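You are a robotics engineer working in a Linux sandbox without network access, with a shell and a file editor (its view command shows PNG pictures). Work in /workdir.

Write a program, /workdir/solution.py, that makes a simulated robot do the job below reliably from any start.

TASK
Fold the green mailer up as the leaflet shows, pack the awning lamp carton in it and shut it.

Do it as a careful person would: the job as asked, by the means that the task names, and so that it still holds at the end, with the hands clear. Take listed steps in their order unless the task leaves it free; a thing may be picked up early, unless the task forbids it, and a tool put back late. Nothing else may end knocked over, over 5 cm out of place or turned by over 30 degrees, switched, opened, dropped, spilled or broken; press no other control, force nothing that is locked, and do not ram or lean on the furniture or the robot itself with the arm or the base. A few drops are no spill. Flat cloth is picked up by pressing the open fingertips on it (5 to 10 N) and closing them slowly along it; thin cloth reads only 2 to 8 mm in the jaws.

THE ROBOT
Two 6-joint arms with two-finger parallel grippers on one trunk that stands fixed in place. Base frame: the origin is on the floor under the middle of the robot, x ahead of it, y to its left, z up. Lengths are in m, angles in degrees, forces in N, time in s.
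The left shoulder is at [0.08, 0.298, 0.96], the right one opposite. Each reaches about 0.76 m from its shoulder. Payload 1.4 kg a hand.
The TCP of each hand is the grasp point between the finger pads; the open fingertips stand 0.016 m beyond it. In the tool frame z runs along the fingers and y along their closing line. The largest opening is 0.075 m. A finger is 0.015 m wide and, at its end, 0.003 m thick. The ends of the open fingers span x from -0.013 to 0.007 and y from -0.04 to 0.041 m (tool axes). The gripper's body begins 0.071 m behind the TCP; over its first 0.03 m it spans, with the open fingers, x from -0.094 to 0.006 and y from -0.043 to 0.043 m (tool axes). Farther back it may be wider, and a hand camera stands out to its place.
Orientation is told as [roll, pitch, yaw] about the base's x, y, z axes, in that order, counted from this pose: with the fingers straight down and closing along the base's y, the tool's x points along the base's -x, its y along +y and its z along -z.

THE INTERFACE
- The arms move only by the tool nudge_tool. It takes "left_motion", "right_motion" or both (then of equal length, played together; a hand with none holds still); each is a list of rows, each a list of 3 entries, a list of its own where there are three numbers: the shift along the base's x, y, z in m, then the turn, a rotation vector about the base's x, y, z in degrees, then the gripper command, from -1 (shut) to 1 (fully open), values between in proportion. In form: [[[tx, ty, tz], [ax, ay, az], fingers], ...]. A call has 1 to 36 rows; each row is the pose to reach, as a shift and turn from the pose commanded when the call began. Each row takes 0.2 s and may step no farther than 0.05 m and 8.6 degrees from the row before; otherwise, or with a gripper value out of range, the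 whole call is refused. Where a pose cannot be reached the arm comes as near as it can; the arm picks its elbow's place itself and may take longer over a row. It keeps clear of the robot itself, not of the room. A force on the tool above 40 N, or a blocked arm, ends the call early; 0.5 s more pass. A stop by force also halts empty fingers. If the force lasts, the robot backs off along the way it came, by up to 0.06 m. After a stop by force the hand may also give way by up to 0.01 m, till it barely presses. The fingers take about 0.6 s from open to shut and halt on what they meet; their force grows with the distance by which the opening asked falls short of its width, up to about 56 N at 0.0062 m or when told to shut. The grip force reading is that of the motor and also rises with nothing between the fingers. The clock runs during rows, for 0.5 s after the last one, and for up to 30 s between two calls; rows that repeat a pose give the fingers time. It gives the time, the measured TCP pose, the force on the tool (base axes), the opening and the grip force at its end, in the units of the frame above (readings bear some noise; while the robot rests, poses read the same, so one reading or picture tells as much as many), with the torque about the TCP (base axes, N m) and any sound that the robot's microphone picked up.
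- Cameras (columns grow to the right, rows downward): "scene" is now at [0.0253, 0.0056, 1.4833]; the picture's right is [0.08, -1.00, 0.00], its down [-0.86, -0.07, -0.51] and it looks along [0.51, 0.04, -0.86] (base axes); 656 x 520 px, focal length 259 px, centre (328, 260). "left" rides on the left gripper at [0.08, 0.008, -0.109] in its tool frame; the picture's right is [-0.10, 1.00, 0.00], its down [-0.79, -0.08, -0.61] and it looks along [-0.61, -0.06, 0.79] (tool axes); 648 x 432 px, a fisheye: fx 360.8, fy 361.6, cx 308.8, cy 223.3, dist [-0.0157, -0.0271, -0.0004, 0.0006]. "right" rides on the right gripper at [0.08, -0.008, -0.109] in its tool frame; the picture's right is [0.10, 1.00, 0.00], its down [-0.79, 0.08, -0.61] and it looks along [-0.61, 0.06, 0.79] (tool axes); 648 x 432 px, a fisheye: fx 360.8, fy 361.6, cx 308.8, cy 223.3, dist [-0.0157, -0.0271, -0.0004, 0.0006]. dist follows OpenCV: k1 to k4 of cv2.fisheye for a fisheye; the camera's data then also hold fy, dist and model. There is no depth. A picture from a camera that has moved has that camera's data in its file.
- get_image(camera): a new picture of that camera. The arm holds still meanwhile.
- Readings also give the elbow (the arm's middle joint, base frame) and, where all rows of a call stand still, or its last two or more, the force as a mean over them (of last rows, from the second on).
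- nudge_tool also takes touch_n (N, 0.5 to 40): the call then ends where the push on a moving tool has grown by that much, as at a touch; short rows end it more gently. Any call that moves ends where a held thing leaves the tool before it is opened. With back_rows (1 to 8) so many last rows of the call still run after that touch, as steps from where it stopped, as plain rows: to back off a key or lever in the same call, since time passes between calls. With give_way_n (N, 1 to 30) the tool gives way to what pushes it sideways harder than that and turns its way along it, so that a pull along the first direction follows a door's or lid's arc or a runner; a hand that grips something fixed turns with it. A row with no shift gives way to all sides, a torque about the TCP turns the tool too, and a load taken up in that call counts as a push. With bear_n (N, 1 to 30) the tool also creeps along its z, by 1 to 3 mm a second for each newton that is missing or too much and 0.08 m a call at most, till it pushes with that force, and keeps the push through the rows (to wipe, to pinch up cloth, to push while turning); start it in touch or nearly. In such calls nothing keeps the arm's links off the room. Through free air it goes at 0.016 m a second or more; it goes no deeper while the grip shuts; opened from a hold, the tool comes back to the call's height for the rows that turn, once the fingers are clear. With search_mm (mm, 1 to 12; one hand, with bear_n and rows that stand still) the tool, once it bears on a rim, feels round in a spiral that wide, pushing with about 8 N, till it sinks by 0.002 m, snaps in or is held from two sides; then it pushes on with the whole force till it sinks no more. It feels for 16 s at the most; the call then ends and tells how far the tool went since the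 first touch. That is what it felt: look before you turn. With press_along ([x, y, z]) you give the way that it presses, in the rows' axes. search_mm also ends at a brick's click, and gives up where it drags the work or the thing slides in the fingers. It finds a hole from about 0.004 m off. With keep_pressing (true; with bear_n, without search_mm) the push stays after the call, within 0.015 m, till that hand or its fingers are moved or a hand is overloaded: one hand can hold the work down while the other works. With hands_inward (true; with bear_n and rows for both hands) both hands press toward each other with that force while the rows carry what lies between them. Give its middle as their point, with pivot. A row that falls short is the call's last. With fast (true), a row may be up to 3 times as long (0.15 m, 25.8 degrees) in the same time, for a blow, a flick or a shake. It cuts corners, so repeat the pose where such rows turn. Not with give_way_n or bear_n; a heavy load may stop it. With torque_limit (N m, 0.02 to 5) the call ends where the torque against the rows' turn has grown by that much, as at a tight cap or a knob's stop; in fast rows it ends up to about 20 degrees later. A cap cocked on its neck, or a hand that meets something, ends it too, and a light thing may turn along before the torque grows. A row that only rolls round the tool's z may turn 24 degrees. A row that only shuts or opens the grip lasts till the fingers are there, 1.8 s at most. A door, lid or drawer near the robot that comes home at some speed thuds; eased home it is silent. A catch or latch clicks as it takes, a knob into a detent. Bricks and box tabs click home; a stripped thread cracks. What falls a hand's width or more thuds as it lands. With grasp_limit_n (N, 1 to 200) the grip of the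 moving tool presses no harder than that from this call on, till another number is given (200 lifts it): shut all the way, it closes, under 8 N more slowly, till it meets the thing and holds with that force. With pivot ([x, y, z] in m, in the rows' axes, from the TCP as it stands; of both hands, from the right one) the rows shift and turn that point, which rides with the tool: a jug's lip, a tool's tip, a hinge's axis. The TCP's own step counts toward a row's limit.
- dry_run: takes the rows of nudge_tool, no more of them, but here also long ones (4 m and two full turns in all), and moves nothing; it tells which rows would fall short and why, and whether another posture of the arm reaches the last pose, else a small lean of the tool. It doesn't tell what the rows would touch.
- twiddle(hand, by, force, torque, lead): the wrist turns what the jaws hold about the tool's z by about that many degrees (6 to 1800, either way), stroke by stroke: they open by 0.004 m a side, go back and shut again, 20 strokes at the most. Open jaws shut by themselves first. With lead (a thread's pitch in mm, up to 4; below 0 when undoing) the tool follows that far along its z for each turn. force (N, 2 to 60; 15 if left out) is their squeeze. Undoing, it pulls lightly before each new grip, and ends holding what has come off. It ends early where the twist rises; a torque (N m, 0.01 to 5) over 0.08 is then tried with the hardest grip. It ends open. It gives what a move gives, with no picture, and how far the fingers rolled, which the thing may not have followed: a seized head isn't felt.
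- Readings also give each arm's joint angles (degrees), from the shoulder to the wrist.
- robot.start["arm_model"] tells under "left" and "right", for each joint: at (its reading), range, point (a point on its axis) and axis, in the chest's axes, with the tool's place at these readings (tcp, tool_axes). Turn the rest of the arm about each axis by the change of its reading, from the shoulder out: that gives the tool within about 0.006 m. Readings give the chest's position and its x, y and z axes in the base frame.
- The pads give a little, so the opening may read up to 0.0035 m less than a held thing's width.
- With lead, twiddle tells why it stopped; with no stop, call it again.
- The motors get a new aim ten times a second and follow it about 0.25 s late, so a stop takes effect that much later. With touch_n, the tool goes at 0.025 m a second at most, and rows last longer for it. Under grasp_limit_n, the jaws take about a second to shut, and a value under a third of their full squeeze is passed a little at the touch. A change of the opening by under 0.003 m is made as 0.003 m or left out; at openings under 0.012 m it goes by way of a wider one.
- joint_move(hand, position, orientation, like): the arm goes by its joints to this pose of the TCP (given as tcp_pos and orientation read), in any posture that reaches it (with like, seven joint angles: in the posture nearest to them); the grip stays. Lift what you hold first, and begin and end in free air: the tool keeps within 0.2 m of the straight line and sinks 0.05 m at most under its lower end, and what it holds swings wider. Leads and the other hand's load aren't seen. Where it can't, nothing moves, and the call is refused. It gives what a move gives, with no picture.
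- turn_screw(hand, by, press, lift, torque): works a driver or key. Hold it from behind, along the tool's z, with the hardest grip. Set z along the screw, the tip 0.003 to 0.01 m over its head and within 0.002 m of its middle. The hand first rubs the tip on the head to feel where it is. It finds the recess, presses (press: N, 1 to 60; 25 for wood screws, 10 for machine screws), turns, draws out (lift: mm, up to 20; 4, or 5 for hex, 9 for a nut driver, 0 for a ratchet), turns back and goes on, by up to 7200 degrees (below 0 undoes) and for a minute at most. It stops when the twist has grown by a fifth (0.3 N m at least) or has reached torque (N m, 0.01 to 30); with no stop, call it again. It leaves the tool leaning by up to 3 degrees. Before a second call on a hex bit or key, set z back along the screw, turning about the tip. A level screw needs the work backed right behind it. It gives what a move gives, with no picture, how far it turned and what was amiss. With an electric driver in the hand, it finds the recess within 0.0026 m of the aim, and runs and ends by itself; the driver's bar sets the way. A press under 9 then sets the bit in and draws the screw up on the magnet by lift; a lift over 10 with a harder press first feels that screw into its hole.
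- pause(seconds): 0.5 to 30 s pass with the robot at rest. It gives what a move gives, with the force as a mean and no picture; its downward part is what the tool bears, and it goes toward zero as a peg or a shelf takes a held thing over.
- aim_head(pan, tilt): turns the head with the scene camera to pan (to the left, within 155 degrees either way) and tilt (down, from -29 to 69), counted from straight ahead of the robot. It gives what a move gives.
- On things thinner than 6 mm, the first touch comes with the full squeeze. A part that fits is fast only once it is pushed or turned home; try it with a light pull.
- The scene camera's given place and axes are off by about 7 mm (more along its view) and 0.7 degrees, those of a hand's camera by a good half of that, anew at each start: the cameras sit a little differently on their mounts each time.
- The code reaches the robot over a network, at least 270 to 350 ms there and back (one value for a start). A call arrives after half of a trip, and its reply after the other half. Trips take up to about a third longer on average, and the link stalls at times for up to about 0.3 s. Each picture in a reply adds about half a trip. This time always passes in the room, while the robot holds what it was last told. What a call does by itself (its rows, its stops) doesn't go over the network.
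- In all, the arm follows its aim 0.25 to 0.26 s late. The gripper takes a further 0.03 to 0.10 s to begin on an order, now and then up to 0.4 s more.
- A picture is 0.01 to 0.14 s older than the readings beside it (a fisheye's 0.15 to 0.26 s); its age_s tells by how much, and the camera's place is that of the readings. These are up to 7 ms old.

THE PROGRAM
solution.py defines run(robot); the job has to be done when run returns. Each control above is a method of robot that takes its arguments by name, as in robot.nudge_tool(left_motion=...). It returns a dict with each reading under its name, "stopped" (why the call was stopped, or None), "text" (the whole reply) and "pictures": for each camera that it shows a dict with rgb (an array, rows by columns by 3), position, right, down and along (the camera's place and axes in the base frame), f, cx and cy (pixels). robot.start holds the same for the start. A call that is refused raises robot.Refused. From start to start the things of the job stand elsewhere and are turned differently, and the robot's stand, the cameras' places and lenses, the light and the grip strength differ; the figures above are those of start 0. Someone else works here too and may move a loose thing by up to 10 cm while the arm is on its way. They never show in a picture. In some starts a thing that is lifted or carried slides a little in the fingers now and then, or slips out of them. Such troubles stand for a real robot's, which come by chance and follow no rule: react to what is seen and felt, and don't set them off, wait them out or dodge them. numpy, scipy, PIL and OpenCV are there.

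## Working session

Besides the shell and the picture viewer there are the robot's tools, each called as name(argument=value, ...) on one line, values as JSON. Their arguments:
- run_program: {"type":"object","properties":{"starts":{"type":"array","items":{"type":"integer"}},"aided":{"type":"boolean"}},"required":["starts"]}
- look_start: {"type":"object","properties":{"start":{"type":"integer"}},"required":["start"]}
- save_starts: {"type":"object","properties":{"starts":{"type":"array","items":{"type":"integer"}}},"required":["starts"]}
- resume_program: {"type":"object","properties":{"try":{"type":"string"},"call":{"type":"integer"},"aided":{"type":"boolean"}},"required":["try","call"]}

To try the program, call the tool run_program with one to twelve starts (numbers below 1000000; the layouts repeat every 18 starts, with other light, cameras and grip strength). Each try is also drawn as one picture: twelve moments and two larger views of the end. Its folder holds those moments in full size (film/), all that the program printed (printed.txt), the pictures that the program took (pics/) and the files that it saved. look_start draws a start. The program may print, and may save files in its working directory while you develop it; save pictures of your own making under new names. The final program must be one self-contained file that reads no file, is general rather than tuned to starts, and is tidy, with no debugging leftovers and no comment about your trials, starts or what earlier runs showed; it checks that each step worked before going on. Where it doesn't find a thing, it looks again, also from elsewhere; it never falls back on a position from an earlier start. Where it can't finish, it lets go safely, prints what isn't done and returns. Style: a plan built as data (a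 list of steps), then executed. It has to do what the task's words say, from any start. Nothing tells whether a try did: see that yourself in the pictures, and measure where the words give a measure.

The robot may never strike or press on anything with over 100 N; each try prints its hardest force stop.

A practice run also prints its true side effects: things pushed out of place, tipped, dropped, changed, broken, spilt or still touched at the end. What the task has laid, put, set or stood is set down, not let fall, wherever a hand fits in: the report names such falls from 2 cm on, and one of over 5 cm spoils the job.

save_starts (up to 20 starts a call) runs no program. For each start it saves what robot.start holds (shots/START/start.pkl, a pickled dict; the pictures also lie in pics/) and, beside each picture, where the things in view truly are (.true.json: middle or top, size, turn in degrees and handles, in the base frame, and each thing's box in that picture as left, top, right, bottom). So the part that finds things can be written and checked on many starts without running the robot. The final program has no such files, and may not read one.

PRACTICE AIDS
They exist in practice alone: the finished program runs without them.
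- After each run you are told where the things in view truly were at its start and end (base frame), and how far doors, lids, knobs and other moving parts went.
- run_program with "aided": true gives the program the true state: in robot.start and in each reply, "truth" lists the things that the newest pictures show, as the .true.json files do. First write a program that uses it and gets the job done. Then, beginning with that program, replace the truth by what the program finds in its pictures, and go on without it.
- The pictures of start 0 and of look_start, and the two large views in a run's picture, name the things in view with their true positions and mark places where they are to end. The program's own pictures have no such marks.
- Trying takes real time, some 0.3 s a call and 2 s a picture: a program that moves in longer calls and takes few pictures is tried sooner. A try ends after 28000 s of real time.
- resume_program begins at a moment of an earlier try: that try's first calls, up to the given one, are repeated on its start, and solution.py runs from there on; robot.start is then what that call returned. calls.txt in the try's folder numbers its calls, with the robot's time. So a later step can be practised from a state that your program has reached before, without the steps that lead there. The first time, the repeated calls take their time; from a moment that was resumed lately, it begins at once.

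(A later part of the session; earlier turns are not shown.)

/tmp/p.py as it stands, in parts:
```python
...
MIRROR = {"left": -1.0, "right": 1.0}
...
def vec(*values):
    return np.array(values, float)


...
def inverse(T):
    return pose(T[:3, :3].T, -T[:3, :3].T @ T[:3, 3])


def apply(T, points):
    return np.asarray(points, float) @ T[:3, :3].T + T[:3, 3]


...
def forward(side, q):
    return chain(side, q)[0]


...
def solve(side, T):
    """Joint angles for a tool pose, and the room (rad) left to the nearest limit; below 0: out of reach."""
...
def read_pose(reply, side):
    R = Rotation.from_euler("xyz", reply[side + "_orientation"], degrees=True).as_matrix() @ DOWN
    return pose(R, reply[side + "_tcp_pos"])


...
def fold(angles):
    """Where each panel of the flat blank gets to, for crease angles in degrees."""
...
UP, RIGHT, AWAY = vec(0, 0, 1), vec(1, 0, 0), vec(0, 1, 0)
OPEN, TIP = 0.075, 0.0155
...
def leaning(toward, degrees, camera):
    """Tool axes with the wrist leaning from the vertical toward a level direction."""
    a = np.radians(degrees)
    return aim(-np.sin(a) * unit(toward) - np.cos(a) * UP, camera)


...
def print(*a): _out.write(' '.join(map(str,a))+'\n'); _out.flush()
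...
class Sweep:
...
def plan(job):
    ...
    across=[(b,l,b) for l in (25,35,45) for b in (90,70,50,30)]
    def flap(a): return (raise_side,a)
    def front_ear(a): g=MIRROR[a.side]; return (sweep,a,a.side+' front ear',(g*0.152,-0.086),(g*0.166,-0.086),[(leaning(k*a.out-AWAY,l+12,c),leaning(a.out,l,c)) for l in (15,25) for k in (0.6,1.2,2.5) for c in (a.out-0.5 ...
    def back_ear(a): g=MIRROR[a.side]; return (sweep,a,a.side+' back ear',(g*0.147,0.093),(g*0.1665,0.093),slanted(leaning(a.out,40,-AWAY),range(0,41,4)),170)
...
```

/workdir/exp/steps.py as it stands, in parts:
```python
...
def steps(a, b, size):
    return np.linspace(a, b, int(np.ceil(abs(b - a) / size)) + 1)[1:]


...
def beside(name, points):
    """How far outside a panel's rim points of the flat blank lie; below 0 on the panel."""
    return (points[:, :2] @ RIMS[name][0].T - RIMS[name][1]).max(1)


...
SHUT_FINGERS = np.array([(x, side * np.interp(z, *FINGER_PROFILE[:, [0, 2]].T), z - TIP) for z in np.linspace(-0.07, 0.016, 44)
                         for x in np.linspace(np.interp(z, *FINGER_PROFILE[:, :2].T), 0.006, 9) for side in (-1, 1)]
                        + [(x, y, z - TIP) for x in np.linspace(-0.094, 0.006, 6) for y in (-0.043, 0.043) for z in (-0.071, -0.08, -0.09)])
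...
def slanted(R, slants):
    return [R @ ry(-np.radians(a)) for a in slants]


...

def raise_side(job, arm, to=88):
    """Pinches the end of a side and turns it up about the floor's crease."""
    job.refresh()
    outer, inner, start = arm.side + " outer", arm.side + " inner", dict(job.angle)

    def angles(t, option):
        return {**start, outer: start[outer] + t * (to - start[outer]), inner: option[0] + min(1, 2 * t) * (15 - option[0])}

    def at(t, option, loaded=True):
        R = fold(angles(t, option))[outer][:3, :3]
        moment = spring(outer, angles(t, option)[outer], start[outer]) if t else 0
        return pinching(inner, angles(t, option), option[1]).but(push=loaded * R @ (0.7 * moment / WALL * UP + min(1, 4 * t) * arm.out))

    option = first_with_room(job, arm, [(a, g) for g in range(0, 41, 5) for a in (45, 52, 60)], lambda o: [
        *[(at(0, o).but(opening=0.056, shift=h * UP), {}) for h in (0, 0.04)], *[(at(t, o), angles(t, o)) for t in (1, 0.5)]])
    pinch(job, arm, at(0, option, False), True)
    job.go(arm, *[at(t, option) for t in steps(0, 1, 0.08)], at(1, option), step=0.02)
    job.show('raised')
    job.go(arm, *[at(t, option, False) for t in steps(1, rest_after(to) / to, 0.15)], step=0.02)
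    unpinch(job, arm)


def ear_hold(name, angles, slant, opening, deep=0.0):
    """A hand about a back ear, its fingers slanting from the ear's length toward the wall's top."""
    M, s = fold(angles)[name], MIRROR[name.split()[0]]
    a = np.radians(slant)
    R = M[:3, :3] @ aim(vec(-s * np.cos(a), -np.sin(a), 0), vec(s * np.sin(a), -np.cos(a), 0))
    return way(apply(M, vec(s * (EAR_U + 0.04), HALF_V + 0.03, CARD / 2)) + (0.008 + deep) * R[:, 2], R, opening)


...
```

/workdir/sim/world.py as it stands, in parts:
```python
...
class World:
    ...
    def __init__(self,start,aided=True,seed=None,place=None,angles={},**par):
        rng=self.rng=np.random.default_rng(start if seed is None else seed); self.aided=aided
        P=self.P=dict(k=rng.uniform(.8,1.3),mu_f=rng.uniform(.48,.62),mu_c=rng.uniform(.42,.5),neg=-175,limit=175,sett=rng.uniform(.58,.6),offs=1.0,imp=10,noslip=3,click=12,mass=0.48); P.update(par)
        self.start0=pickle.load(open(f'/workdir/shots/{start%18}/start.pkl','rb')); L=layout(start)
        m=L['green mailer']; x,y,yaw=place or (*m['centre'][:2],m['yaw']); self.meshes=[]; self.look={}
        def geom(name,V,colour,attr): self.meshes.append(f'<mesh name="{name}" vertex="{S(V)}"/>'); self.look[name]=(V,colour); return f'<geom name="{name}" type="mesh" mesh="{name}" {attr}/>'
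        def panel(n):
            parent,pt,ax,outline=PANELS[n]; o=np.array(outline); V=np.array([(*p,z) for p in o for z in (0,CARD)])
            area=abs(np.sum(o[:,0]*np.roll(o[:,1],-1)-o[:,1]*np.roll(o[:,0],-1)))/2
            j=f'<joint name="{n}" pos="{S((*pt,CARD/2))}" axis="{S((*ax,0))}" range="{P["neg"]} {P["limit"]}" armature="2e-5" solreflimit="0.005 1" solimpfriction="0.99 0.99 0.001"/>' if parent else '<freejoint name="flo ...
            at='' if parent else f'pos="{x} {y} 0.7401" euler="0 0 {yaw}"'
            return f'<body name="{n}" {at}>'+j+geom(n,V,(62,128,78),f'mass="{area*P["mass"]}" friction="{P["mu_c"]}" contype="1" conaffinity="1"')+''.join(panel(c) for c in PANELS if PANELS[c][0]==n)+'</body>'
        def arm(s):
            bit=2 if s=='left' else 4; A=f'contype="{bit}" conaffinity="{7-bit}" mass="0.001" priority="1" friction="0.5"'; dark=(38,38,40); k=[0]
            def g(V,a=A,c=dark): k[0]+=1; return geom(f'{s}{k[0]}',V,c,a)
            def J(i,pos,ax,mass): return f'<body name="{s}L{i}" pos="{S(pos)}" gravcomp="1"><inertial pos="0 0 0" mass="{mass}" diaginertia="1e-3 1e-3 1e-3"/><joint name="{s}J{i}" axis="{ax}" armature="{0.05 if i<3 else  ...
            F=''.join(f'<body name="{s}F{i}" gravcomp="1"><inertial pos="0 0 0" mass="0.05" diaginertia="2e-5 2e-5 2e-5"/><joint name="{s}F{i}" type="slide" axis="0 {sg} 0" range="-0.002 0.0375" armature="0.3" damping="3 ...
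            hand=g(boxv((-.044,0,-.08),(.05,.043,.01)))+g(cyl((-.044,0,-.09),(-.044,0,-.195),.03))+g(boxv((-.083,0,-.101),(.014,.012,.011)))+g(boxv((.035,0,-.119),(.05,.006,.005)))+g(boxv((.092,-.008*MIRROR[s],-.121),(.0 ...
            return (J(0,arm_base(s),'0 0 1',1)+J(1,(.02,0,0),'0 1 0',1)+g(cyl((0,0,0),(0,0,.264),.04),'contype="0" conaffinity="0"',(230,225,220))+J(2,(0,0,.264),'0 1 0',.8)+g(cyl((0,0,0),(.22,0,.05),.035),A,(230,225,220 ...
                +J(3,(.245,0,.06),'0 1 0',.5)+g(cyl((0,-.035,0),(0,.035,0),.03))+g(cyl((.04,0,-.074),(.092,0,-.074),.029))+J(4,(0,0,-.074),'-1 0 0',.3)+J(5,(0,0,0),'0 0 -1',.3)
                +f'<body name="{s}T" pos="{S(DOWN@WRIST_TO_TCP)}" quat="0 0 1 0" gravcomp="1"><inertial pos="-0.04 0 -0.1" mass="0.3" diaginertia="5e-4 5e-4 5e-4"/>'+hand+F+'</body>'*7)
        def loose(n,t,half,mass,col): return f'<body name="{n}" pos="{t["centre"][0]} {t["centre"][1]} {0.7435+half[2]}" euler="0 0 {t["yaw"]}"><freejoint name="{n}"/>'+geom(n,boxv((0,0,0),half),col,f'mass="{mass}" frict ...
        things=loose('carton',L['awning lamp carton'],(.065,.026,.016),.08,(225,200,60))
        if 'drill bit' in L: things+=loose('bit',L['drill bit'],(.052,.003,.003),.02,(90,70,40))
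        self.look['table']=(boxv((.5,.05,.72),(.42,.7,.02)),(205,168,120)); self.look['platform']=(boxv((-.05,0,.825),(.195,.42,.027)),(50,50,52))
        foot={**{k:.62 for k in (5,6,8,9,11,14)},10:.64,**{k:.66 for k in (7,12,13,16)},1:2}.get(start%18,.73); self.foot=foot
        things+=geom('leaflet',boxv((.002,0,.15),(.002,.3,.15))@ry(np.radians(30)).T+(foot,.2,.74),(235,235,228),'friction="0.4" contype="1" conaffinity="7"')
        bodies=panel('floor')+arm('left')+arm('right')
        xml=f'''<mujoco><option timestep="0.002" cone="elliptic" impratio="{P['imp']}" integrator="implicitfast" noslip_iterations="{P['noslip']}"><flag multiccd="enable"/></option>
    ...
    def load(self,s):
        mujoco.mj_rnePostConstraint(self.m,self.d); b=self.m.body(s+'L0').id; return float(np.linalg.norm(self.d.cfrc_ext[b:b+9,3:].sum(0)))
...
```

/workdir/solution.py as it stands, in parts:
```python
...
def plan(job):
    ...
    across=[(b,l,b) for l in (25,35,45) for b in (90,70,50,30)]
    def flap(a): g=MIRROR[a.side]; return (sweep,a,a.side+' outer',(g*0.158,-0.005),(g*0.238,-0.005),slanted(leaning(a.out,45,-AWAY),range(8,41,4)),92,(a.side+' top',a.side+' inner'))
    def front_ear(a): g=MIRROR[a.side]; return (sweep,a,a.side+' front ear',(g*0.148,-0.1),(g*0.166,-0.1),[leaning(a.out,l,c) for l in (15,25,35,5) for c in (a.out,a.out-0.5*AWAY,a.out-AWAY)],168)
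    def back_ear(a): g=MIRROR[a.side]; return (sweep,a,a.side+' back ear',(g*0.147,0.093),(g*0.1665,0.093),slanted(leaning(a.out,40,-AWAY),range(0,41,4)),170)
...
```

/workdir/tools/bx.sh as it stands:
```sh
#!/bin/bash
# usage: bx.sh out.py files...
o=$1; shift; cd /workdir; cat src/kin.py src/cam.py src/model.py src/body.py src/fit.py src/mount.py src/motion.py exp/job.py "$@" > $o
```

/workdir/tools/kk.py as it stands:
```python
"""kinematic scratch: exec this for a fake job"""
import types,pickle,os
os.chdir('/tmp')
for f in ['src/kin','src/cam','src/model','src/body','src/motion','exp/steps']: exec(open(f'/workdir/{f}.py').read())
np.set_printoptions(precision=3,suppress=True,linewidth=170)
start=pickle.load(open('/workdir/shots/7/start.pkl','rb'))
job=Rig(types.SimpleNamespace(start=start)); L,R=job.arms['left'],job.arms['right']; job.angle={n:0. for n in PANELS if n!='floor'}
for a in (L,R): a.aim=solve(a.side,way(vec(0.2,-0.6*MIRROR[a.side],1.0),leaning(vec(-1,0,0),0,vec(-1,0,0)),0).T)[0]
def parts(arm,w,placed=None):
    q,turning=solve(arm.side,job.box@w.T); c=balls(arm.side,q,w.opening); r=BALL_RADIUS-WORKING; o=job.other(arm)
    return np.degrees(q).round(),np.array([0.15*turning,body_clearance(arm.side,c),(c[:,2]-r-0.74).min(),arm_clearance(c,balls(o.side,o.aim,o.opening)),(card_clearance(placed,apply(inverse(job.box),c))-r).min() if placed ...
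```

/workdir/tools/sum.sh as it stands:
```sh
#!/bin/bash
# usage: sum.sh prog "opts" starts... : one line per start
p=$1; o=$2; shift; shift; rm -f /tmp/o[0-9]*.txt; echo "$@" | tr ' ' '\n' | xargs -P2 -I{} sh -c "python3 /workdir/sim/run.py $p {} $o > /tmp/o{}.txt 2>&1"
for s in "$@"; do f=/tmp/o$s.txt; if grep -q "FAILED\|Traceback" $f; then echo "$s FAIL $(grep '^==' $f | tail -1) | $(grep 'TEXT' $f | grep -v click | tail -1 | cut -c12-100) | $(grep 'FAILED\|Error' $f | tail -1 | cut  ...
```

```bash
cd /workdir; sed -i 's/def raise_side(job, arm, to=88)/def raise_side(job, arm, to=80)/; s/min(1, 2 \* t) \* (15 - option\[0\])/min(1, 1.5 * t) * (2 - option[0])/' exp/steps.py
tools/bx.sh /tmp/p.py exp/steps.py exp/m6.py;  tools/sum.sh /tmp/p.py "film=0 err=0.001 st=f place=[.42,.17,-90] range=[18,33]" 5 7 8 10; for s in 5 7 8 10; do grep -A9 "raise_side" /tmp/o$s.txt | grep "option\|raised\|let go" | cut -c1-130; done
```

```text
5 FAIL == 23 sweep left left front ear | left hand out of reach, approached as far as the arm can: rows 19 (left: the arm would me | [49] FAILED stopped 132s @420,163,-90 l[-164,-88,73]w0 r[43,-13,6]w0 
7 FAIL == 20 raise_side right  | right hand out of reach, approached as far as the arm can: rows 4 (the arm would meet the | [38] FAILED pinch 107s @423,176,-89 l[24,22,6]w0 r[207,-11,21]w0 
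8 FAIL == 29 roll left  | stopped in row 6 (left): 45 N, lag 0.039 L1|table:47 R outer|R4:40 R inner|R1:38 R front  | [79] FAILED stopped 209s @414,176,-91 tilt(1, 1) l[-264,-6,33]w75 r[106,-11,17]w8 
10 FAIL == 27 roll right  | stopped in row 4 (right): 39 N, lag 0.041 L back ear|L4:51 L back ear|L1:50 R4|table:28 f | [72] FAILED stopped 190s @417,172,-93 l[-106,30,24]w2 r[277,-1,36]w75 lid=-4 RO=13
   option 6 of 27 0.018
[37] raised 106s @421,164,-90 l[24,20,6]w0 r[117,-10,91]w2 back=44 RFE=88 RO=85 RT=-4 RI=6
[39] let go 110s @420,163,-90 l[24,21,6]w0 r[200,-14,147]w30 back=41 RFE=82 RO=44 RI=13
   option 2 of 12 0.018
   option 6 of 27 0.023
   option 6 of 27 0.021
[37] raised 109s @419,165,-89 l[23,19,6]w0 r[123,-2,99]w2 back=42 RO=80 RT=-4 RI=8
[39] let go 113s @418,165,-89 l[23,20,6]w0 r[214,-7,141]w30 RO=40 RT=-0 RI=15
   option 2 of 12 0.015
[61] raised 164s @418,165,-90 tilt(1, 1) l[-123,0,102]w2 r[51,-6,6]w0 back=37 LO=81 LT=-7 LI=7
[63] let go 168s @417,165,-90 l[-221,-2,138]w30 r[51,-6,6]w0 back=40 LO=42 LI=15
   option 8 of 21 0.008
   option 3 of 27 0.022
[37] raised 107s @418,174,-91 tilt(1, 2) l[25,20,8]w0 r[160,0,81]w2 back=49 RO=39 RT=24 RI=25
[39] let go 111s @416,174,-91 l[27,21,6]w0 r[224,0,138]w30 back=44 RO=9 RT=9 RI=20
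   option 7 of 12 0.003
[61] raised 164s @416,175,-91 tilt(1, 2) l[-131,2,102]w2 r[49,-6,7]w0 back=43 LO=74 LT=-3 LI=12
[63] let go 168s @416,176,-91 l[-224,7,141]w30 r[49,-6,6]w0 LO=38 LI=16
   option 1 of 6 0.027
   option 1 of 21 0.008
```

```bash
cd /workdir; python3 - <<'E'
p='exp/steps.py'; s=open(p).read()
a=s.index('def raise_side'); b=s.index('def ear_hold'); open('exp/raise_side.py','w').write(s[a:b]); s=s[:a]+s[b:]
open(p,'w').write(s)
p='exp/m6.py'; s=open(p).read()
s=s.replace("    def flap(a): return (raise_side,a)\n","    def flap(a): g=MIRROR[a.side]; return (sweep,a,a.side+' outer',(g*0.158,-0.005),(g*0.238,-0.005),slanted(leaning(a.out,45,-AWAY),range(8,41,4)),92,(a.side+' top',a.side+' inner'))\n")
open(p,'w').write(s)
p='sim/world.py'; s=open(p).read()
s=s.replace("        things=loose('carton',L['awning lamp carton']","        if place: L['awning lamp carton']=dict(zip(('centre','yaw'),(P.get('carton',(.5,-.25)),P.get('cyaw',20))))\n        things=loose('carton',L['awning lamp carton']")
open(p,'w').write(s)
E
tools/bx.sh solution.py exp/steps.py exp/m6.py exp/state119.py; echo "PICS=('scene',); RANGE=(18,33)" >> solution.py; cat exp/state119.py | cut -c1-200; grep -n "STATE" exp/job.py | cut -c1-120
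tools/bx.sh /tmp/p.py exp/steps.py exp/m6.py; (tools/sum.sh /tmp/p.py "film=0 err=0.001 st=f place=[.42,.19,-90] range=[18,33]" 0 2 3 4 5 6 7 8 9 10 11 12 13 14 15 16 17 18 20 21 22 23 24 25 > /tmp/batch1.txt 2>&1; mkdir -p /tmp/b1; cp /tmp/o[0-9]*.txt /tmp/b1/) > /dev/null 2>&1 &
```

```text
STATE=b'\x80\x04\x95\x05\x0c\x00\x00\x00\x00\x00\x00}\x94(\x8c\x04left\x94}\x94(\x8c\x04side\x94h\x01\x8c\x03out\x94\x8c\x16numpy._core.multiarray\x94\x8c\x0c_reconstruct\x94\x93\x94\x8c\x05numpy\x94\
16:        if not (SIM and SIM.P.get('blind')) and 'STATE' not in globals():
18:        if 'STATE' in globals():
19:            st=pickle.loads(STATE)
```

resume_program(try="027_start25", call=119, aided=true)

```text
start 25: the program ran to its end; ended at 471 s after 94 calls; force stops 1, the hardest at 40 N; side effects: spare mailer left back ear is still touched; picture: runs/033_start25/film.png
truly, at the start (base frame, m): green mailer middle [0.347, 0.2, 0.741], turned -88.0 degrees; awning lamp carton middle [0.774, -0.127, 0.756], turned -43.0 degrees; green mailer inside top [0.351, 0.2, 0.743], turned -88.0 degrees; green mailer front wall middle [0.249, 0.196, 0.741], turned to 0.0 degrees (shut 90.0, open 0.0); green mailer left outer wall middle [0.341, 0.34, 0.741], turned to 0.0 degrees (shut 90.0, open 0.0); green mailer left front ear middle [0.245, 0.33, 0.741], turned to -0.0 degrees (shut 90.0, open 0.0); green mailer back wall middle [0.445, 0.204, 0.741], turned to -0.0 degrees (shut 90.0, open 0.0); green mailer left wall top middle [0.34, 0.375, 0.741], turned to 0.0 degrees (shut 90.0, open 0.0); green mailer left back ear middle [0.438, 0.339, 0.741], turned to 0.0 degrees (shut 90.0, open 0.0); green mailer left inner wall middle [0.338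, 0.409, 0.741], turned to 0.0 degrees (shut 90.0, open 0.0); green mailer right outer wall middle [0.353, 0.06, 0.741], turned to 0.0 degrees (shut 90.0, open 0.0); green mailer right front ear middle [0.256, 0.061, 0.741], turned to -0.0 degrees (shut 90.0, open 0.0); green mailer right back ear middle [0.449, 0.069, 0.741], turned to 0.0 degrees (shut 90.0, open 0.0); green mailer right wall top middle [0.355, 0.025, 0.741], turned to 0.0 degrees (shut 90.0, open 0.0); green mailer lid middle [0.541, 0.208, 0.741], turned to -0.0 degrees (shut 90.0, open 0.0); green mailer left lid wing middle [0.538, 0.329, 0.741], turned to 0.0 degrees (shut 90.0, open 0.0)
truly, at the end (base frame, m): green mailer middle [0.441, 0.151, 0.742], turned -95.0 degrees; awning lamp carton middle [0.774, -0.127, 0.756], turned -43.0 degrees; green mailer inside top [0.445, 0.15, 0.743], turned -95.0 degrees; green mailer left back ear middle [0.486, 0.256, 0.771], turned to 83.0 degrees (shut 90.0, open 0.0); green mailer left outer wall middle [0.453, 0.29, 0.742], turned to 0.0 degrees (shut 90.0, open 0.0); green mailer left wall top middle [0.456, 0.325, 0.742], turned to 11.3 degrees (shut 90.0, open 0.0); drill bit middle [0.468, -0.16, 0.743], turned -8.0 degrees; green mailer right inner wall middle [0.423, -0.055, 0.756], turned to 13.3 degrees (shut 90.0, open 0.0); green mailer left front ear middle [0.382, 0.291, 0.772], turned to 5.7 degrees (shut 90.0, open 0.0); green mailer left inner wall middle [0.458, 0.356, 0.757], turned to 15.3 degrees (shut 90.0, open 0.0); green mailer left lid wing middle [0.514, 0.265, 0.871], turned to 0.1 degrees (shut 90.0, open 0.0); green mailer back wall middle [0.506, 0.145, 0.773], turned to 91.8 degrees (shut 90.0, open 0.0); green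 mailer right wall top middle [0.426, -0.024, 0.742], turned to 11.7 degrees (shut 90.0, open 0.0); green mailer front wall middle [0.367, 0.157, 0.772], turned to 76.0 degrees (shut 90.0, open 0.0); green mailer lid middle [0.504, 0.145, 0.869], turned to -0.6 degrees (shut 90.0, open 0.0); green mailer right outer wall middle [0.429, 0.011, 0.742], turned to 0.0 degrees (shut 90.0, open 0.0)
truly, parts that move: green mailer front wall turns from 90 (shut) to 0 (open) degrees: 0 at the start, 0 to 139.7 on the way, 76 at the end; green mailer left outer wall turns from 90 (shut) to 0 (open) degrees: 0 at the start, -3 to 2.7 on the way, 0 at the end; green mailer left front ear turns from 90 (shut) to 0 (open) degrees: -0 at the start, -10 to 16.9 on the way, 5.7 at the end; green mailer back wall turns from 90 (shut) to 0 (open) degrees: -0 at the start, -0 to 91.8 on the way, 91.8 at the end; green mailer left wall top turns from 90 (shut) to 0 (open) degrees: 0 at the start, 0 to 11.3 on the way, 11.3 at the end; green mailer left back ear turns from 90 (shut) to 0 (open) degrees: 0 at the start, 0 to 91.8 on the way, 83 at the end; green mailer left inner wall turns from 90 (shut) to 0 (open) degrees: 0 at the start, 0 to 25.2 on the way, 15.3 at the end; green mailer right outer wall turns from 90 (shut) to 0 (open) degrees: 0 at the start, -5.7 to 2.5 on the way, 0 at the end
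```

```bash
cd /workdir; grep -v "look\|option" runs/033_start25/log.txt | cut -c1-200; cat /tmp/batch1.txt | cut -c1-230
```

```text
== 18 raise_front right 
[128] rocked 278s @416,163,-90 tilt(11, 12) l[-50,156,52]w0 r[29,-145,50]w0 back=39 LBE=91 LI=16 RBE=92 RI=12
[130] under 282s @424,163,-89 tilt(8, 10) l[-47,152,54]w0 r[30,-123,3]w0 
[136] holds 294s @423,163,-89 l[21,11,-2]w0 r[30,-121,2]w0 front=20
   box error [ 0.  -2.2]
[138] started 297s @423,163,-89 l[21,11,-2]w0 r[30,-114,22]w0 front=33
[139] stage 300s @423,163,-89 l[21,11,-2]w0 r[32,-69,43]w0 front=86
      to 101 short 5.5 model 5.5 gain 1.0 missing 1.3 dq [-2. -1.  0. -4.  3. -3.] [-3.9, 4.9, -0.4]
[140] stage 301s @423,163,-89 l[21,11,-2]w0 r[39,-36,32]w0 front=136 LFE=-3 RFE=-3
      to 136 short -4.5 model 6.9 gain 1.2 missing -1.5 dq [-2.  3.  1. -1.  3. -1.] [-6.5, 0.4, 6.9]
[141] swept 301s @423,163,-89 l[21,11,-2]w0 r[39,-36,32]w0 
[144] left 336s @423,163,-89 l[21,11,-2]w0 r[45,-112,132]w0 front=83
== 19 sweep right right front ear
[149] started 344s @423,163,-89 l[23,16,1]w0 r[152,-66,22]w0 front=90 RFE=9
[150] stage 347s @424,163,-89 tilt(1, 2) l[23,15,2]w0 r[151,-55,22]w0 front=105 RFE=16 RO=-3
      to 63 short 21.4 model 0.9 gain 1.0 missing 3.2 dq [-0.  2. -2. -5. -0. -0.] [-10.0, -8.7, 5.1]
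[151] stage 348s @424,163,-89 tilt(1, 2) l[23,15,2]w0 r[151,-55,22]w0 
      to 63 short 21.3 model 0.9 gain 1.25 missing 3.2 dq [-0.  2. -2. -5. -0. -0.] [-8.5, -7.2, 4.9]
[152] stage 350s @424,163,-89 tilt(1, 2) l[23,15,2]w0 r[151,-55,22]w0 
      to 63 short 21.2 model 0.9 gain 1.51 missing 3.2 dq [-0.  2. -2. -6. -0. -0.] [-9.7, -8.4, 4.7]
[153] stage 352s @424,163,-89 tilt(1, 2) l[23,15,4]w0 r[148,-54,23]w0 front=114 RO=-6 RT=4
      to 98 short 31.2 model 1.2 gain 1.76 missing 6.0 dq [ 2.  3. -3. -9. -3.  0.] [-9.7, -15.6, 8.7]
[154] stage 353s @424,163,-89 tilt(1, 2) l[23,15,4]w0 r[148,-54,23]w0 
      to 98 short 30.9 model 1.2 gain 2.08 missing 6.0 dq [  2.   2.  -3. -10.  -4.   0.] [-8.0, -12.2, 7.3]
[155] stage 354s @424,163,-89 tilt(1, 2) l[23,15,3]w0 r[128,-61,23]w0 RFE=11
      to 98 short 11.6 model 1.2 gain 2.39 missing 2.3 dq [ 1.  2. -2. -9. -1. -0.] [-9.1, -8.9, 5.2]
[156] stage 356s @424,164,-89 l[23,16,1]w0 r[112,-64,23]w0 front=119 RFE=3 RO=-0 RT=2
      to 133 short 2.5 model 1.5 gain 2.71 missing 0.5 dq [ 3.  2. -3. -8. -3.  0.] [-5.3, -15.7, 5.4]
[157] stage 358s @424,164,-89 l[23,15,1]w0 r[62,-101,18]w0 front=96
      to 168 short -44.8 model 1.8 gain 2.8 missing -7.6 dq [-1.  2. -2. -1. -1.  1.] [-6.7, -5.3, 1.7]
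[158] swept 358s @424,164,-89 l[23,15,1]w0 r[62,-101,18]w0 
[160] left 362s @427,161,-86 l[22,14,1]w0 r[135,-47,119]w0 front=83
== 20 sweep right right outer
[164] started 372s @427,161,-86 l[22,14,1]w0 r[231,-12,30]w0 RO=2 RT=5 RI=20
[165] stage 374s @427,161,-86 l[22,14,1]w0 r[168,-8,88]w0 front=78 RT=12 RI=13
      to 57 short 1.3 model 0.8 gain 1.0 missing 0.2 dq [ 0. -2. -1. -0. -0.  1.] [-0.3, -0.5, -2.2]
[166] stage 377s @427,161,-86 l[22,14,1]w0 r[104,-8,59]w0 
      to 92 short -6.2 model 2.4 gain 1.03 missing -1.9 dq [ 0.  2.  1. -2.  1.  1.] [1.3, 0.2, 1.9]
[167] swept 377s @427,161,-86 l[22,14,1]w0 r[104,-8,59]w0 
[169] left 381s @427,161,-86 l[22,14,1]w0 r[231,-9,152]w0 
== 21 stand_by left 
== 22 hold right 
[177] holds 398s @427,161,-86 l[-242,-42,150]w75 r[49,-8,3]w0 
== 23 sweep left left front ear
[182] started 408s @427,161,-86 l[-154,-70,21]w0 r[49,-8,3]w0 front=87 LFE=6
[183] stage 411s @427,161,-86 tilt(1, 0) l[-147,-58,20]w0 r[49,-8,4]w0 front=103 LFE=17
      to 63 short 14.8 model 0.9 gain 1.0 missing 3.5 dq [-1.  1. -2. -2.  2. -1.] [-7.8, 2.9, 2.6]
[184] stage 412s @428,161,-86 tilt(1, 2) l[-145,-60,20]w0 r[49,-9,4]w0 
      to 63 short 13.1 model 0.9 gain 1.25 missing 3.1 dq [-1.  1. -2. -3.  2. -0.] [-8.3, 3.9, 2.5]
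[185] stage 414s @428,161,-86 tilt(1, 2) l[-144,-60,20]w0 r[49,-9,4]w0 
      to 63 short 12.6 model 0.9 gain 1.51 missing 3.0 dq [-1.  1. -2. -3.  3. -0.] [-7.2, 3.6, 1.8]
[186] stage 416s @439,156,-92 tilt(1, 2) l[-122,-70,26]w0 r[49,-9,4]w0 LO=-3
      to 98 short 6.7 model 1.2 gain 1.76 missing 1.9 dq [-2.  1. -2. -3.  4. -1.] [-8.3, 5.3, 3.7]
[187] stage 418s @439,156,-92 tilt(1, 2) l[-113,-76,28]w0 r[49,-9,4]w0 front=107
      to 133 short 13.9 model 1.5 gain 2.06 missing 2.7 dq [-4.  2. -1. -2.  9. -1.] [-6.1, 15.9, 8.2]
[188] stage 419s @440,156,-92 tilt(1, 2) l[-113,-77,28]w0 r[49,-10,4]w0 
      to 133 short 13.7 model 1.5 gain 2.42 missing 2.6 dq [-4.  2. -0. -2. 10. -1.] [-4.6, 15.9, 6.4]
[189] stage 420s @440,156,-92 tilt(1, 2) l[-113,-77,28]w0 r[49,-9,4]w0 LFE=14
      to 133 short 13.2 model 1.5 gain 2.78 missing 2.5 dq [-4.  2. -0. -2. 10. -1.] [-4.1, 15.7, 5.5]
[190] stage 422s @439,147,-90 l[-67,-110,20]w0 r[48,-10,3]w0 front=91 LFE=4 LO=0
      to 168 short -35.9 model 1.8 gain 2.8 missing -5.4 dq [-0.  1. -0.  0.  1. -1.] [-3.9, 0.2, 1.1]
[191] swept 422s @439,147,-90 l[-67,-110,20]w0 r[48,-10,3]w0 
[193] left 426s @441,148,-91 l[-152,-63,125]w0 r[48,-10,4]w0 front=83
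== 24 sweep left left outer
[197] started 436s @441,148,-91 l[-227,-10,33]w0 r[48,-10,4]w0 LO=3 LT=7 LI=25
[198] stage 439s @441,148,-91 l[-163,-8,86]w0 r[48,-10,4]w0 front=76 LO=-0 LT=11 LI=15
      to 57 short -1.3 model 0.8 gain 1.0 missing -0.3 dq [-0. -2.  1. -1.  1. -1.] [4.9, 3.1, -1.8]
[199] stage 442s @441,148,-91 l[-103,-11,54]w0 r[48,-10,4]w0 
      to 92 short -7.6 model 2.4 gain 0.96 missing -2.4 dq [-0.  1.  1. -1.  1. -1.] [0.6, 1.1, 1.0]
[200] swept 442s @441,148,-91 l[-103,-11,54]w0 r[48,-10,4]w0 
[202] left 446s @441,148,-91 l[-231,-8,148]w0 r[48,-10,4]w0 
== 25 let_go right 
== 26 raise_back left 
   stroke (90, 80, 36)
[207] pinched 456s @440,147,-92 l[-104,67,44]w2 r[57,-36,120]w0 
[209] stands 461s @441,151,-95 l[-111,28,31]w2 r[63,-34,120]w0 back=92 LBE=83
== 27 roll right 
   travel spare 0.0 [np.float64(0.024), np.float64(-0.025)]
   TEXT 212 stopped in row 3 (right hand): the force on the tool passed its limit at 40 N (the readings are from after the stop); the commanded pose is now the measured one
[213] FAILED stopped 470s @441,151,-95 l[-109,31,33]w2 r[288,-14,33]w75 
real 747
0 ok clicks=2  sim 228 r
2 FAIL == 19 sweep right right front ear | right hand out of reach, approached as far as the arm can: rows 1 (the arm would meet the | [32] FAILED stopped 91s @421,189,-88 l[22,20,6]w0 r[85,-27,28]w0 front=78
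3 ok clicks=2  sim 222 r
4 FAIL == 23 sweep left left front ear | left hand out of reach, approached as far as the arm can: rows 1 (the arm would meet the  | [57] FAILED stopped 150s @422,192,-89 l[-75,-38,29]w0 r[51,-6,6]w0 
5 FAIL == 29 roll left  |  | [78] FAILED roll 215s @440,190,-94 l[-88,-6,54]w39 r[105,-9,33]w9 
6 ok clicks=2  sim 227 r
7 ok clicks=2  sim 231 r
8 ok clicks=2  sim 228 r
9 ok clicks=2  sim 229 r
10 ok clicks=2  sim 233 r
11 FAIL == 29 roll left  |  | [78] FAILED roll 214s @421,192,-89 l[-84,-9,57]w42 r[105,-2,22]w8 
12 FAIL == 18 raise_front right  | right hand out of reach, approached as far as the arm can: rows 3 (the arm would meet the | [19] FAILED stopped 37s @425,188,-89 l[24,13,6]w0 r[27,-126,8]w0 front=17 back=37
13 ok clicks=2  sim 229 r
14 ok clicks=2  sim 228 r
15 FAIL == 19 sweep right right front ear | right hand out of reach, approached as far as the arm can: rows 1 (the arm would meet the | [32] FAILED stopped 92s @422,191,-89 l[22,15,6]w0 r[77,-33,25]w0 front=76
16 FAIL == 19 sweep right right front ear | right hand out of reach, approached as far as the arm can: rows 1 (the arm would meet the | [32] FAILED stopped 91s @423,189,-89 l[24,21,6]w0 r[83,-26,27]w0 
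17 ok clicks=2  sim 228 r
18 FAIL == 19 sweep right right front ear | right hand out of reach, approached as far as the arm can: rows 1 (the arm would meet the | [36] FAILED stopped 95s @423,189,-89 l[22,15,6]w0 r[84,-21,46]w0 
20 FAIL == 23 sweep left left front ear | left hand out of reach, approached as far as the arm can: rows 1 (the arm would meet the  | [54] FAILED stopped 142s @423,189,-88 l[-78,-34,29]w0 r[47,-7,6]w0 
21 FAIL == 19 sweep right right front ear | right hand out of reach, approached as far as the arm can: rows 1 (the arm would meet the | [32] FAILED stopped 91s @424,189,-89 l[25,20,6]w0 r[70,-43,25]w0 front=77
22 FAIL == 19 sweep right right front ear | right hand out of reach, approached as far as the arm can: rows 1 (the arm would meet the | [32] FAILED stopped 91s @421,190,-88 l[21,19,6]w0 r[75,-32,27]w0 front=75
23 FAIL == 23 sweep left left front ear | left hand out of reach, approached as far as the arm can: rows 1 (the arm would meet the  | [54] FAILED stopped 145s @422,191,-89 l[-76,-44,25]w0 r[42,-15,6]w0 
24 ok clicks=2  sim 226 r
25 FAIL == 26 raise_back left  | stopped in row 6 (left): 39 N, lag 0.010 L back ear|L1:58 L back ear|L4:32 floor|table:23 | [66] FAILED stopped 178s @424,181,-88 l[-105,56,42]w2 r[61,-28,127]w0 back=50 LBE=91 LO=22 LT=30 LI=23 RB
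```

View /workdir/runs/033_start25/film.png

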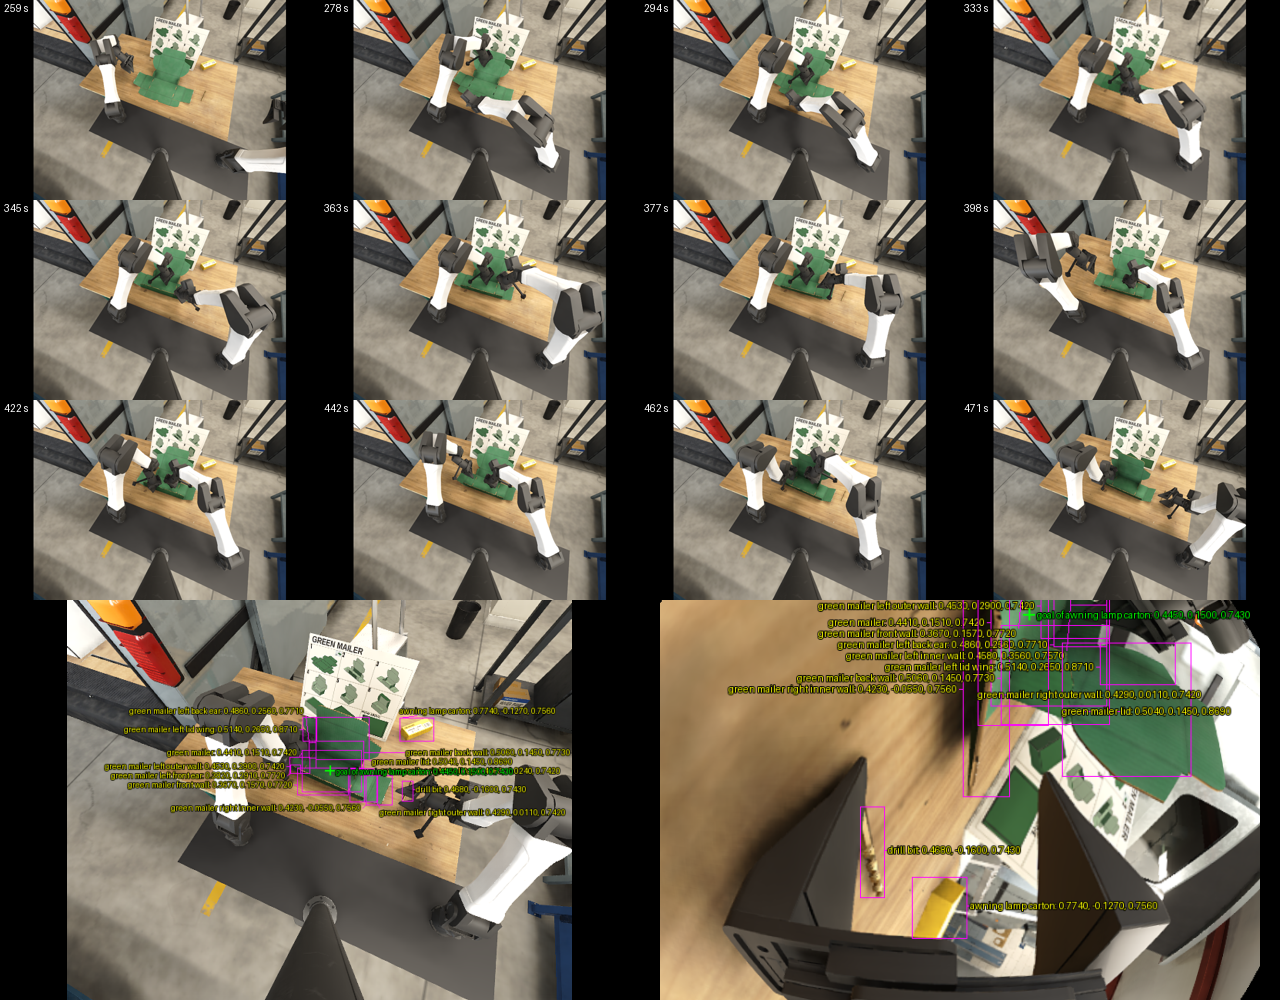

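```bash
cd /workdir; cat > /tmp/k2.py <<'E'
SIM=None
exec(open('/workdir/tools/kk.py').read())
L_=pickle.load(open('/workdir/runs/033_start25/log.pkl','rb'))['log']
for e in L_:
    r=e['r']
    if e['call'] in (147,148,149,150,153,180,181,182,183) and 'left_opening' in r:
        s='right' if e['call']<170 else 'left'
        q=solve(s,read_pose(r,s))[0]+e['offset'][s]; T=inverse(e['box'])@forward(s,q); P=apply(T,SHUT_FINGERS+vec(0,0,TIP)); pl=fold(e['angles'])
        print(e['call'],'tip',(apply(T,vec(0,0,TIP))*1e3).round(),'z',T[:3,2].round(2),'x',T[:3,0].round(2),{k:v for k,v in e['angles'].items() if k in('front',s+' front ear')},r[s+'_wrist_force'])
        for n in ('front',s+' front ear'):
            p=apply(inverse(pl[n]),P); on=beside(n,p)<0.001
            if on.any(): k=np.argmax(np.where(on,p[:,2],-1)); print('    ',n,'gap',round(-p[k,2]*1e3,1),'at',(p[k,:2]*1e3).round())
E
python3 /tmp/k2.py; ls runs/033_start25/pics | head -30; grep -n "14[5-9]\|15[0-1]" runs/033_start25/calls.txt | cut -c1-150
```

```text
148 tip [152. -66.  22.] z [-0.47  0.33 -0.82] x [ 0.77 -0.29 -0.56] {'front': 90.3, 'right front ear': 8.8} [-5.7, -2.6, 1.1]
     right front ear gap 0.0 at [ 147. -123.]
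150 tip [151. -55.  22.] z [-0.41  0.18 -0.9 ] x [ 0.81 -0.39 -0.44] {'front': 105.0, 'right front ear': 15.7} [-10.0, -8.7, 5.1]
     right front ear gap -0.4 at [147. -94.]
153 tip [148. -54.  23.] z [-0.33  0.07 -0.94] x [ 0.82 -0.48 -0.32] {'front': 113.9, 'right front ear': 15.9} [-9.7, -15.6, 8.7]
     right front ear gap 1.7 at [143. -95.]
181 tip [-154.  -70.   21.] z [ 0.32  0.46 -0.83] x [-0.85 -0.25 -0.46] {'front': 87.3, 'left front ear': 6.8} [-4.0, -1.9, 1.0]
     left front ear gap 1.4 at [-149.  -90.]
183 tip [-147.  -58.   20.] z [ 0.34  0.27 -0.9 ] x [-0.83 -0.38 -0.42] {'front': 102.6, 'left front ear': 16.9} [-7.8, 2.9, 2.6]
     left front ear gap 1.2 at [-143.  -91.]
153_right.json
153_right.png
158_left.json
158_left.png
160_scene.json
160_scene.png
162_scene.json
162_scene.png
168_scene.json
168_scene.png
170_scene.json
170_scene.png
173_scene.json
173_scene.png
177_scene.json
177_scene.png
180_right.json
180_right.png
182_scene.json
182_scene.png
191_scene.json
191_scene.png
193_scene.json
193_scene.png
195_right.json
195_right.png
197_scene.json
197_scene.png
200_scene.json
200_scene.png
76:76 146.2 s nudge_tool
77:77 148.1 s nudge_tool
78:78 149.9 s nudge_tool
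79:79 151.8 s nudge_tool
145:145 337.5 s nudge_tool
146:146 340.1 s nudge_tool
147:147 340.5 s get_image
148:148 344.3 s nudge_tool
149:149 344.6 s get_image
150:150 347.1 s nudge_tool
151:151 348.4 s nudge_tool
```

```bash
cd /workdir; for r in runs/027*; do echo $r; grep -v "look\|option" $r/log.txt 2>/dev/null | sed -n '/== 8 /,/== 9 /p' | cut -c1-150 | head -14; done | head -50; grep -v "look\|option" runs/032*/log.txt | sed -n '/== 19 /,/== 20 /p' | cut -c1-150 | head -12
```

```text
runs/027_start0
== 8 sweep left left back ear
[82] started 157s @398,155,-86 l[-150,91,15]w0 r[30,45,1]w0 LBE=18
[83] stage 160s @398,155,-86 l[-128,90,31]w0 r[30,45,1]w0 LBE=47
      to 65 short 3.9 model 1.0 gain 1.0 missing 0.9 dq [-1. -2.  1. -0.  2. -1.] [8.0, 5.3, -2.1]
[84] stage 162s @398,155,-86 l[-102,89,33]w0 r[30,45,1]w0 LBE=79
      to 100 short -1.4 model 1.3 gain 1.12 missing -0.4 dq [-1. -2.  1. -1.  2. -1.] [4.4, 3.5, -2.1]
[85] stage 164s @398,155,-86 l[-77,87,22]w0 r[30,45,1]w0 LBE=133
      to 135 short -7.2 model 1.7 gain 1.05 missing -2.9 dq [-1. -0. -0. -0.  1. -1.] [5.5, 3.1, 0.1]
[86] stage 165s @398,155,-86 l[-65,91,12]w0 r[30,45,1]w0 LBE=165
      to 170 short 0.8 model 2.0 gain 0.8 missing 0.2 dq [-1.  2.  1. -2.  1. -1.] [-0.5, 1.0, 3.3]
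[87] swept 165s @398,155,-86 l[-65,91,12]w0 r[30,45,1]w0 
[89] left 169s @398,155,-86 l[-141,92,126]w0 r[30,45,1]w0 LBE=88
== 9 stand_by right 
runs/027_start22
== 8 sweep left left back ear
[69] started 131s @411,177,-90 l[-161,91,11]w0 r[30,47,4]w0 LBE=17
[70] stage 134s @411,177,-90 l[-127,87,31]w0 r[30,47,4]w0 LBE=58
      to 65 short 3.7 model 0.9 gain 1.0 missing 0.8 dq [-1. -2.  0. -1.  2. -1.] [8.8, 3.8, -2.8]
[71] stage 136s @411,177,-90 l[-101,88,32]w0 r[30,47,4]w0 LBE=102
      to 100 short -2.0 model 1.3 gain 1.1 missing -0.5 dq [-1. -2.  1. -1.  2. -1.] [7.9, 4.6, -2.7]
[72] stage 138s @411,177,-90 l[-80,88,20]w0 r[30,46,4]w0 LBE=152
      to 135 short -7.0 model 1.7 gain 1.01 missing -2.4 dq [-1. -2.  1. -1.  2. -2.] [7.0, 4.3, -1.9]
[73] stage 140s @411,177,-90 l[-67,90,12]w0 r[30,46,4]w0 LBE=171
      to 170 short -0.2 model 2.0 gain 0.8 missing -0.1 dq [-1.  1.  1. -2.  1. -1.] [-0.6, 2.3, 2.8]
[74] swept 140s @411,177,-90 l[-67,90,12]w0 r[30,46,4]w0 
[76] left 143s @411,177,-90 l[-142,90,124]w0 r[30,46,4]w0 LBE=93
== 9 stand_by right 
runs/027_start25
== 8 sweep left left back ear
[57] started 106s @353,168,-89 l[-156,90,18]w0 r[31,48,2]w0 LBE=33
[58] stage 109s @353,167,-89 l[-127,89,30]w0 r[30,48,2]w0 LBE=62
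      to 65 short 3.2 model 1.0 gain 1.0 missing 0.7 dq [-1. -2.  0. -0.  2. -1.] [5.5, 4.5, -1.7]
[59] stage 111s @353,167,-89 l[-102,88,35]w0 r[30,48,2]w0 LBE=107
      to 100 short -1.7 model 1.3 gain 1.1 missing -0.5 dq [-1. -2.  0. -0.  2. -1.] [5.8, 3.5, -1.8]
[60] stage 113s @353,167,-89 l[-78,88,24]w0 r[30,48,2]w0 LBE=148
      to 135 short -6.1 model 1.7 gain 1.01 missing -2.7 dq [-1. -0.  0. -0.  2. -1.] [3.5, 1.8, 0.2]
[61] stage 114s @353,167,-89 l[-67,91,10]w0 r[30,48,2]w0 LBE=171
      to 170 short -1.2 model 2.0 gain 0.8 missing -0.4 dq [-1.  1.  1. -1.  1. -1.] [0.2, 0.8, 2.7]
[62] swept 114s @353,167,-89 l[-67,91,10]w0 r[30,48,2]w0 
[64] left 118s @353,168,-89 l[-141,92,127]w0 r[31,48,2]w0 LBE=92
== 9 stand_by right 
runs/027_start31
== 8 sweep left left back ear
[67] started 121s @308,168,-90 l[-153,91,18]w0 r[29,47,2]w0 LBE=30
[68] stage 123s @308,168,-90 l[-125,90,32]w0 r[29,47,2]w0 LBE=60
      to 65 short 1.2 model 1.0 gain 1.0 missing 0.3 dq [-0. -2.  1. -1.  2. -1.] [4.9, 4.1, -2.6]
[69] stage 125s @308,168,-90 l[-100,89,37]w0 r[29,47,2]w0 LBE=101
      to 100 short -1.8 model 1.3 gain 1.04 missing -0.6 dq [-1. -2.  1. -1.  2. -1.] [5.4, 4.4, -2.3]
[70] stage 127s @308,168,-90 l[-79,89,26]w0 r[29,47,2]w0 LBE=139
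== 19 sweep right right front ear
[149] started 344s @422,162,-89 l[23,16,1]w0 r[149,-68,37]w0 front=88 RFE=7
[150] stage 348s @422,162,-89 l[23,16,1]w0 r[147,-56,36]w0 front=98 RFE=14
      to 63 short 20.0 model 0.9 gain 1.0 missing 3.3 dq [-0.  2. -2. -4. -1. -0.] [-9.8, -8.0, 4.3]
[151] stage 349s @422,162,-89 l[23,16,1]w0 r[147,-56,36]w0 
      to 63 short 19.9 model 0.9 gain 1.27 missing 3.2 dq [-0.  1. -2. -5. -1. -0.] [-7.8, -7.0, 3.5]
[152] stage 350s @422,162,-89 l[23,16,1]w0 r[147,-56,36]w0 
      to 63 short 19.9 model 0.9 gain 1.54 missing 3.3 dq [ 0.  1. -2. -6. -1. -0.] [-6.5, -6.1, 3.6]
[153] stage 352s @422,163,-89 l[24,16,2]w0 r[136,-57,34]w0 front=103
      to 98 short 22.6 model 1.3 gain 1.82 missing 4.8 dq [ 1.  2. -3. -8. -1.  0.] [-7.0, -9.7, 4.9]
[154] stage 353s @422,163,-89 l[24,16,2]w0 r[135,-58,34]w0 
      to 98 short 21.3 model 1.3 gain 2.15 missing 4.5 dq [ 1.  2. -2. -9. -1. -0.] [-8.8, -13.2, 4.4]
```

```bash
cd /workdir; python3 - <<'E'
from PIL import Image
import glob
fs=sorted(glob.glob('runs/033_start25/pics/*.png')); print([f.split('/')[-1][:-4] for f in fs])
E
```

```text
['153_right', '158_left', '160_scene', '162_scene', '168_scene', '170_scene', '173_scene', '177_scene', '180_right', '182_scene', '191_scene', '193_scene', '195_right', '197_scene', '200_scene', '202_scene', '206_right', '210_scene', '213_left', '215_scene', '224_scene', '226_scene', '228_left', '230_scene', '233_scene', '235_scene', '238_left', '242_scene', '244_right', '246_scene']
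```

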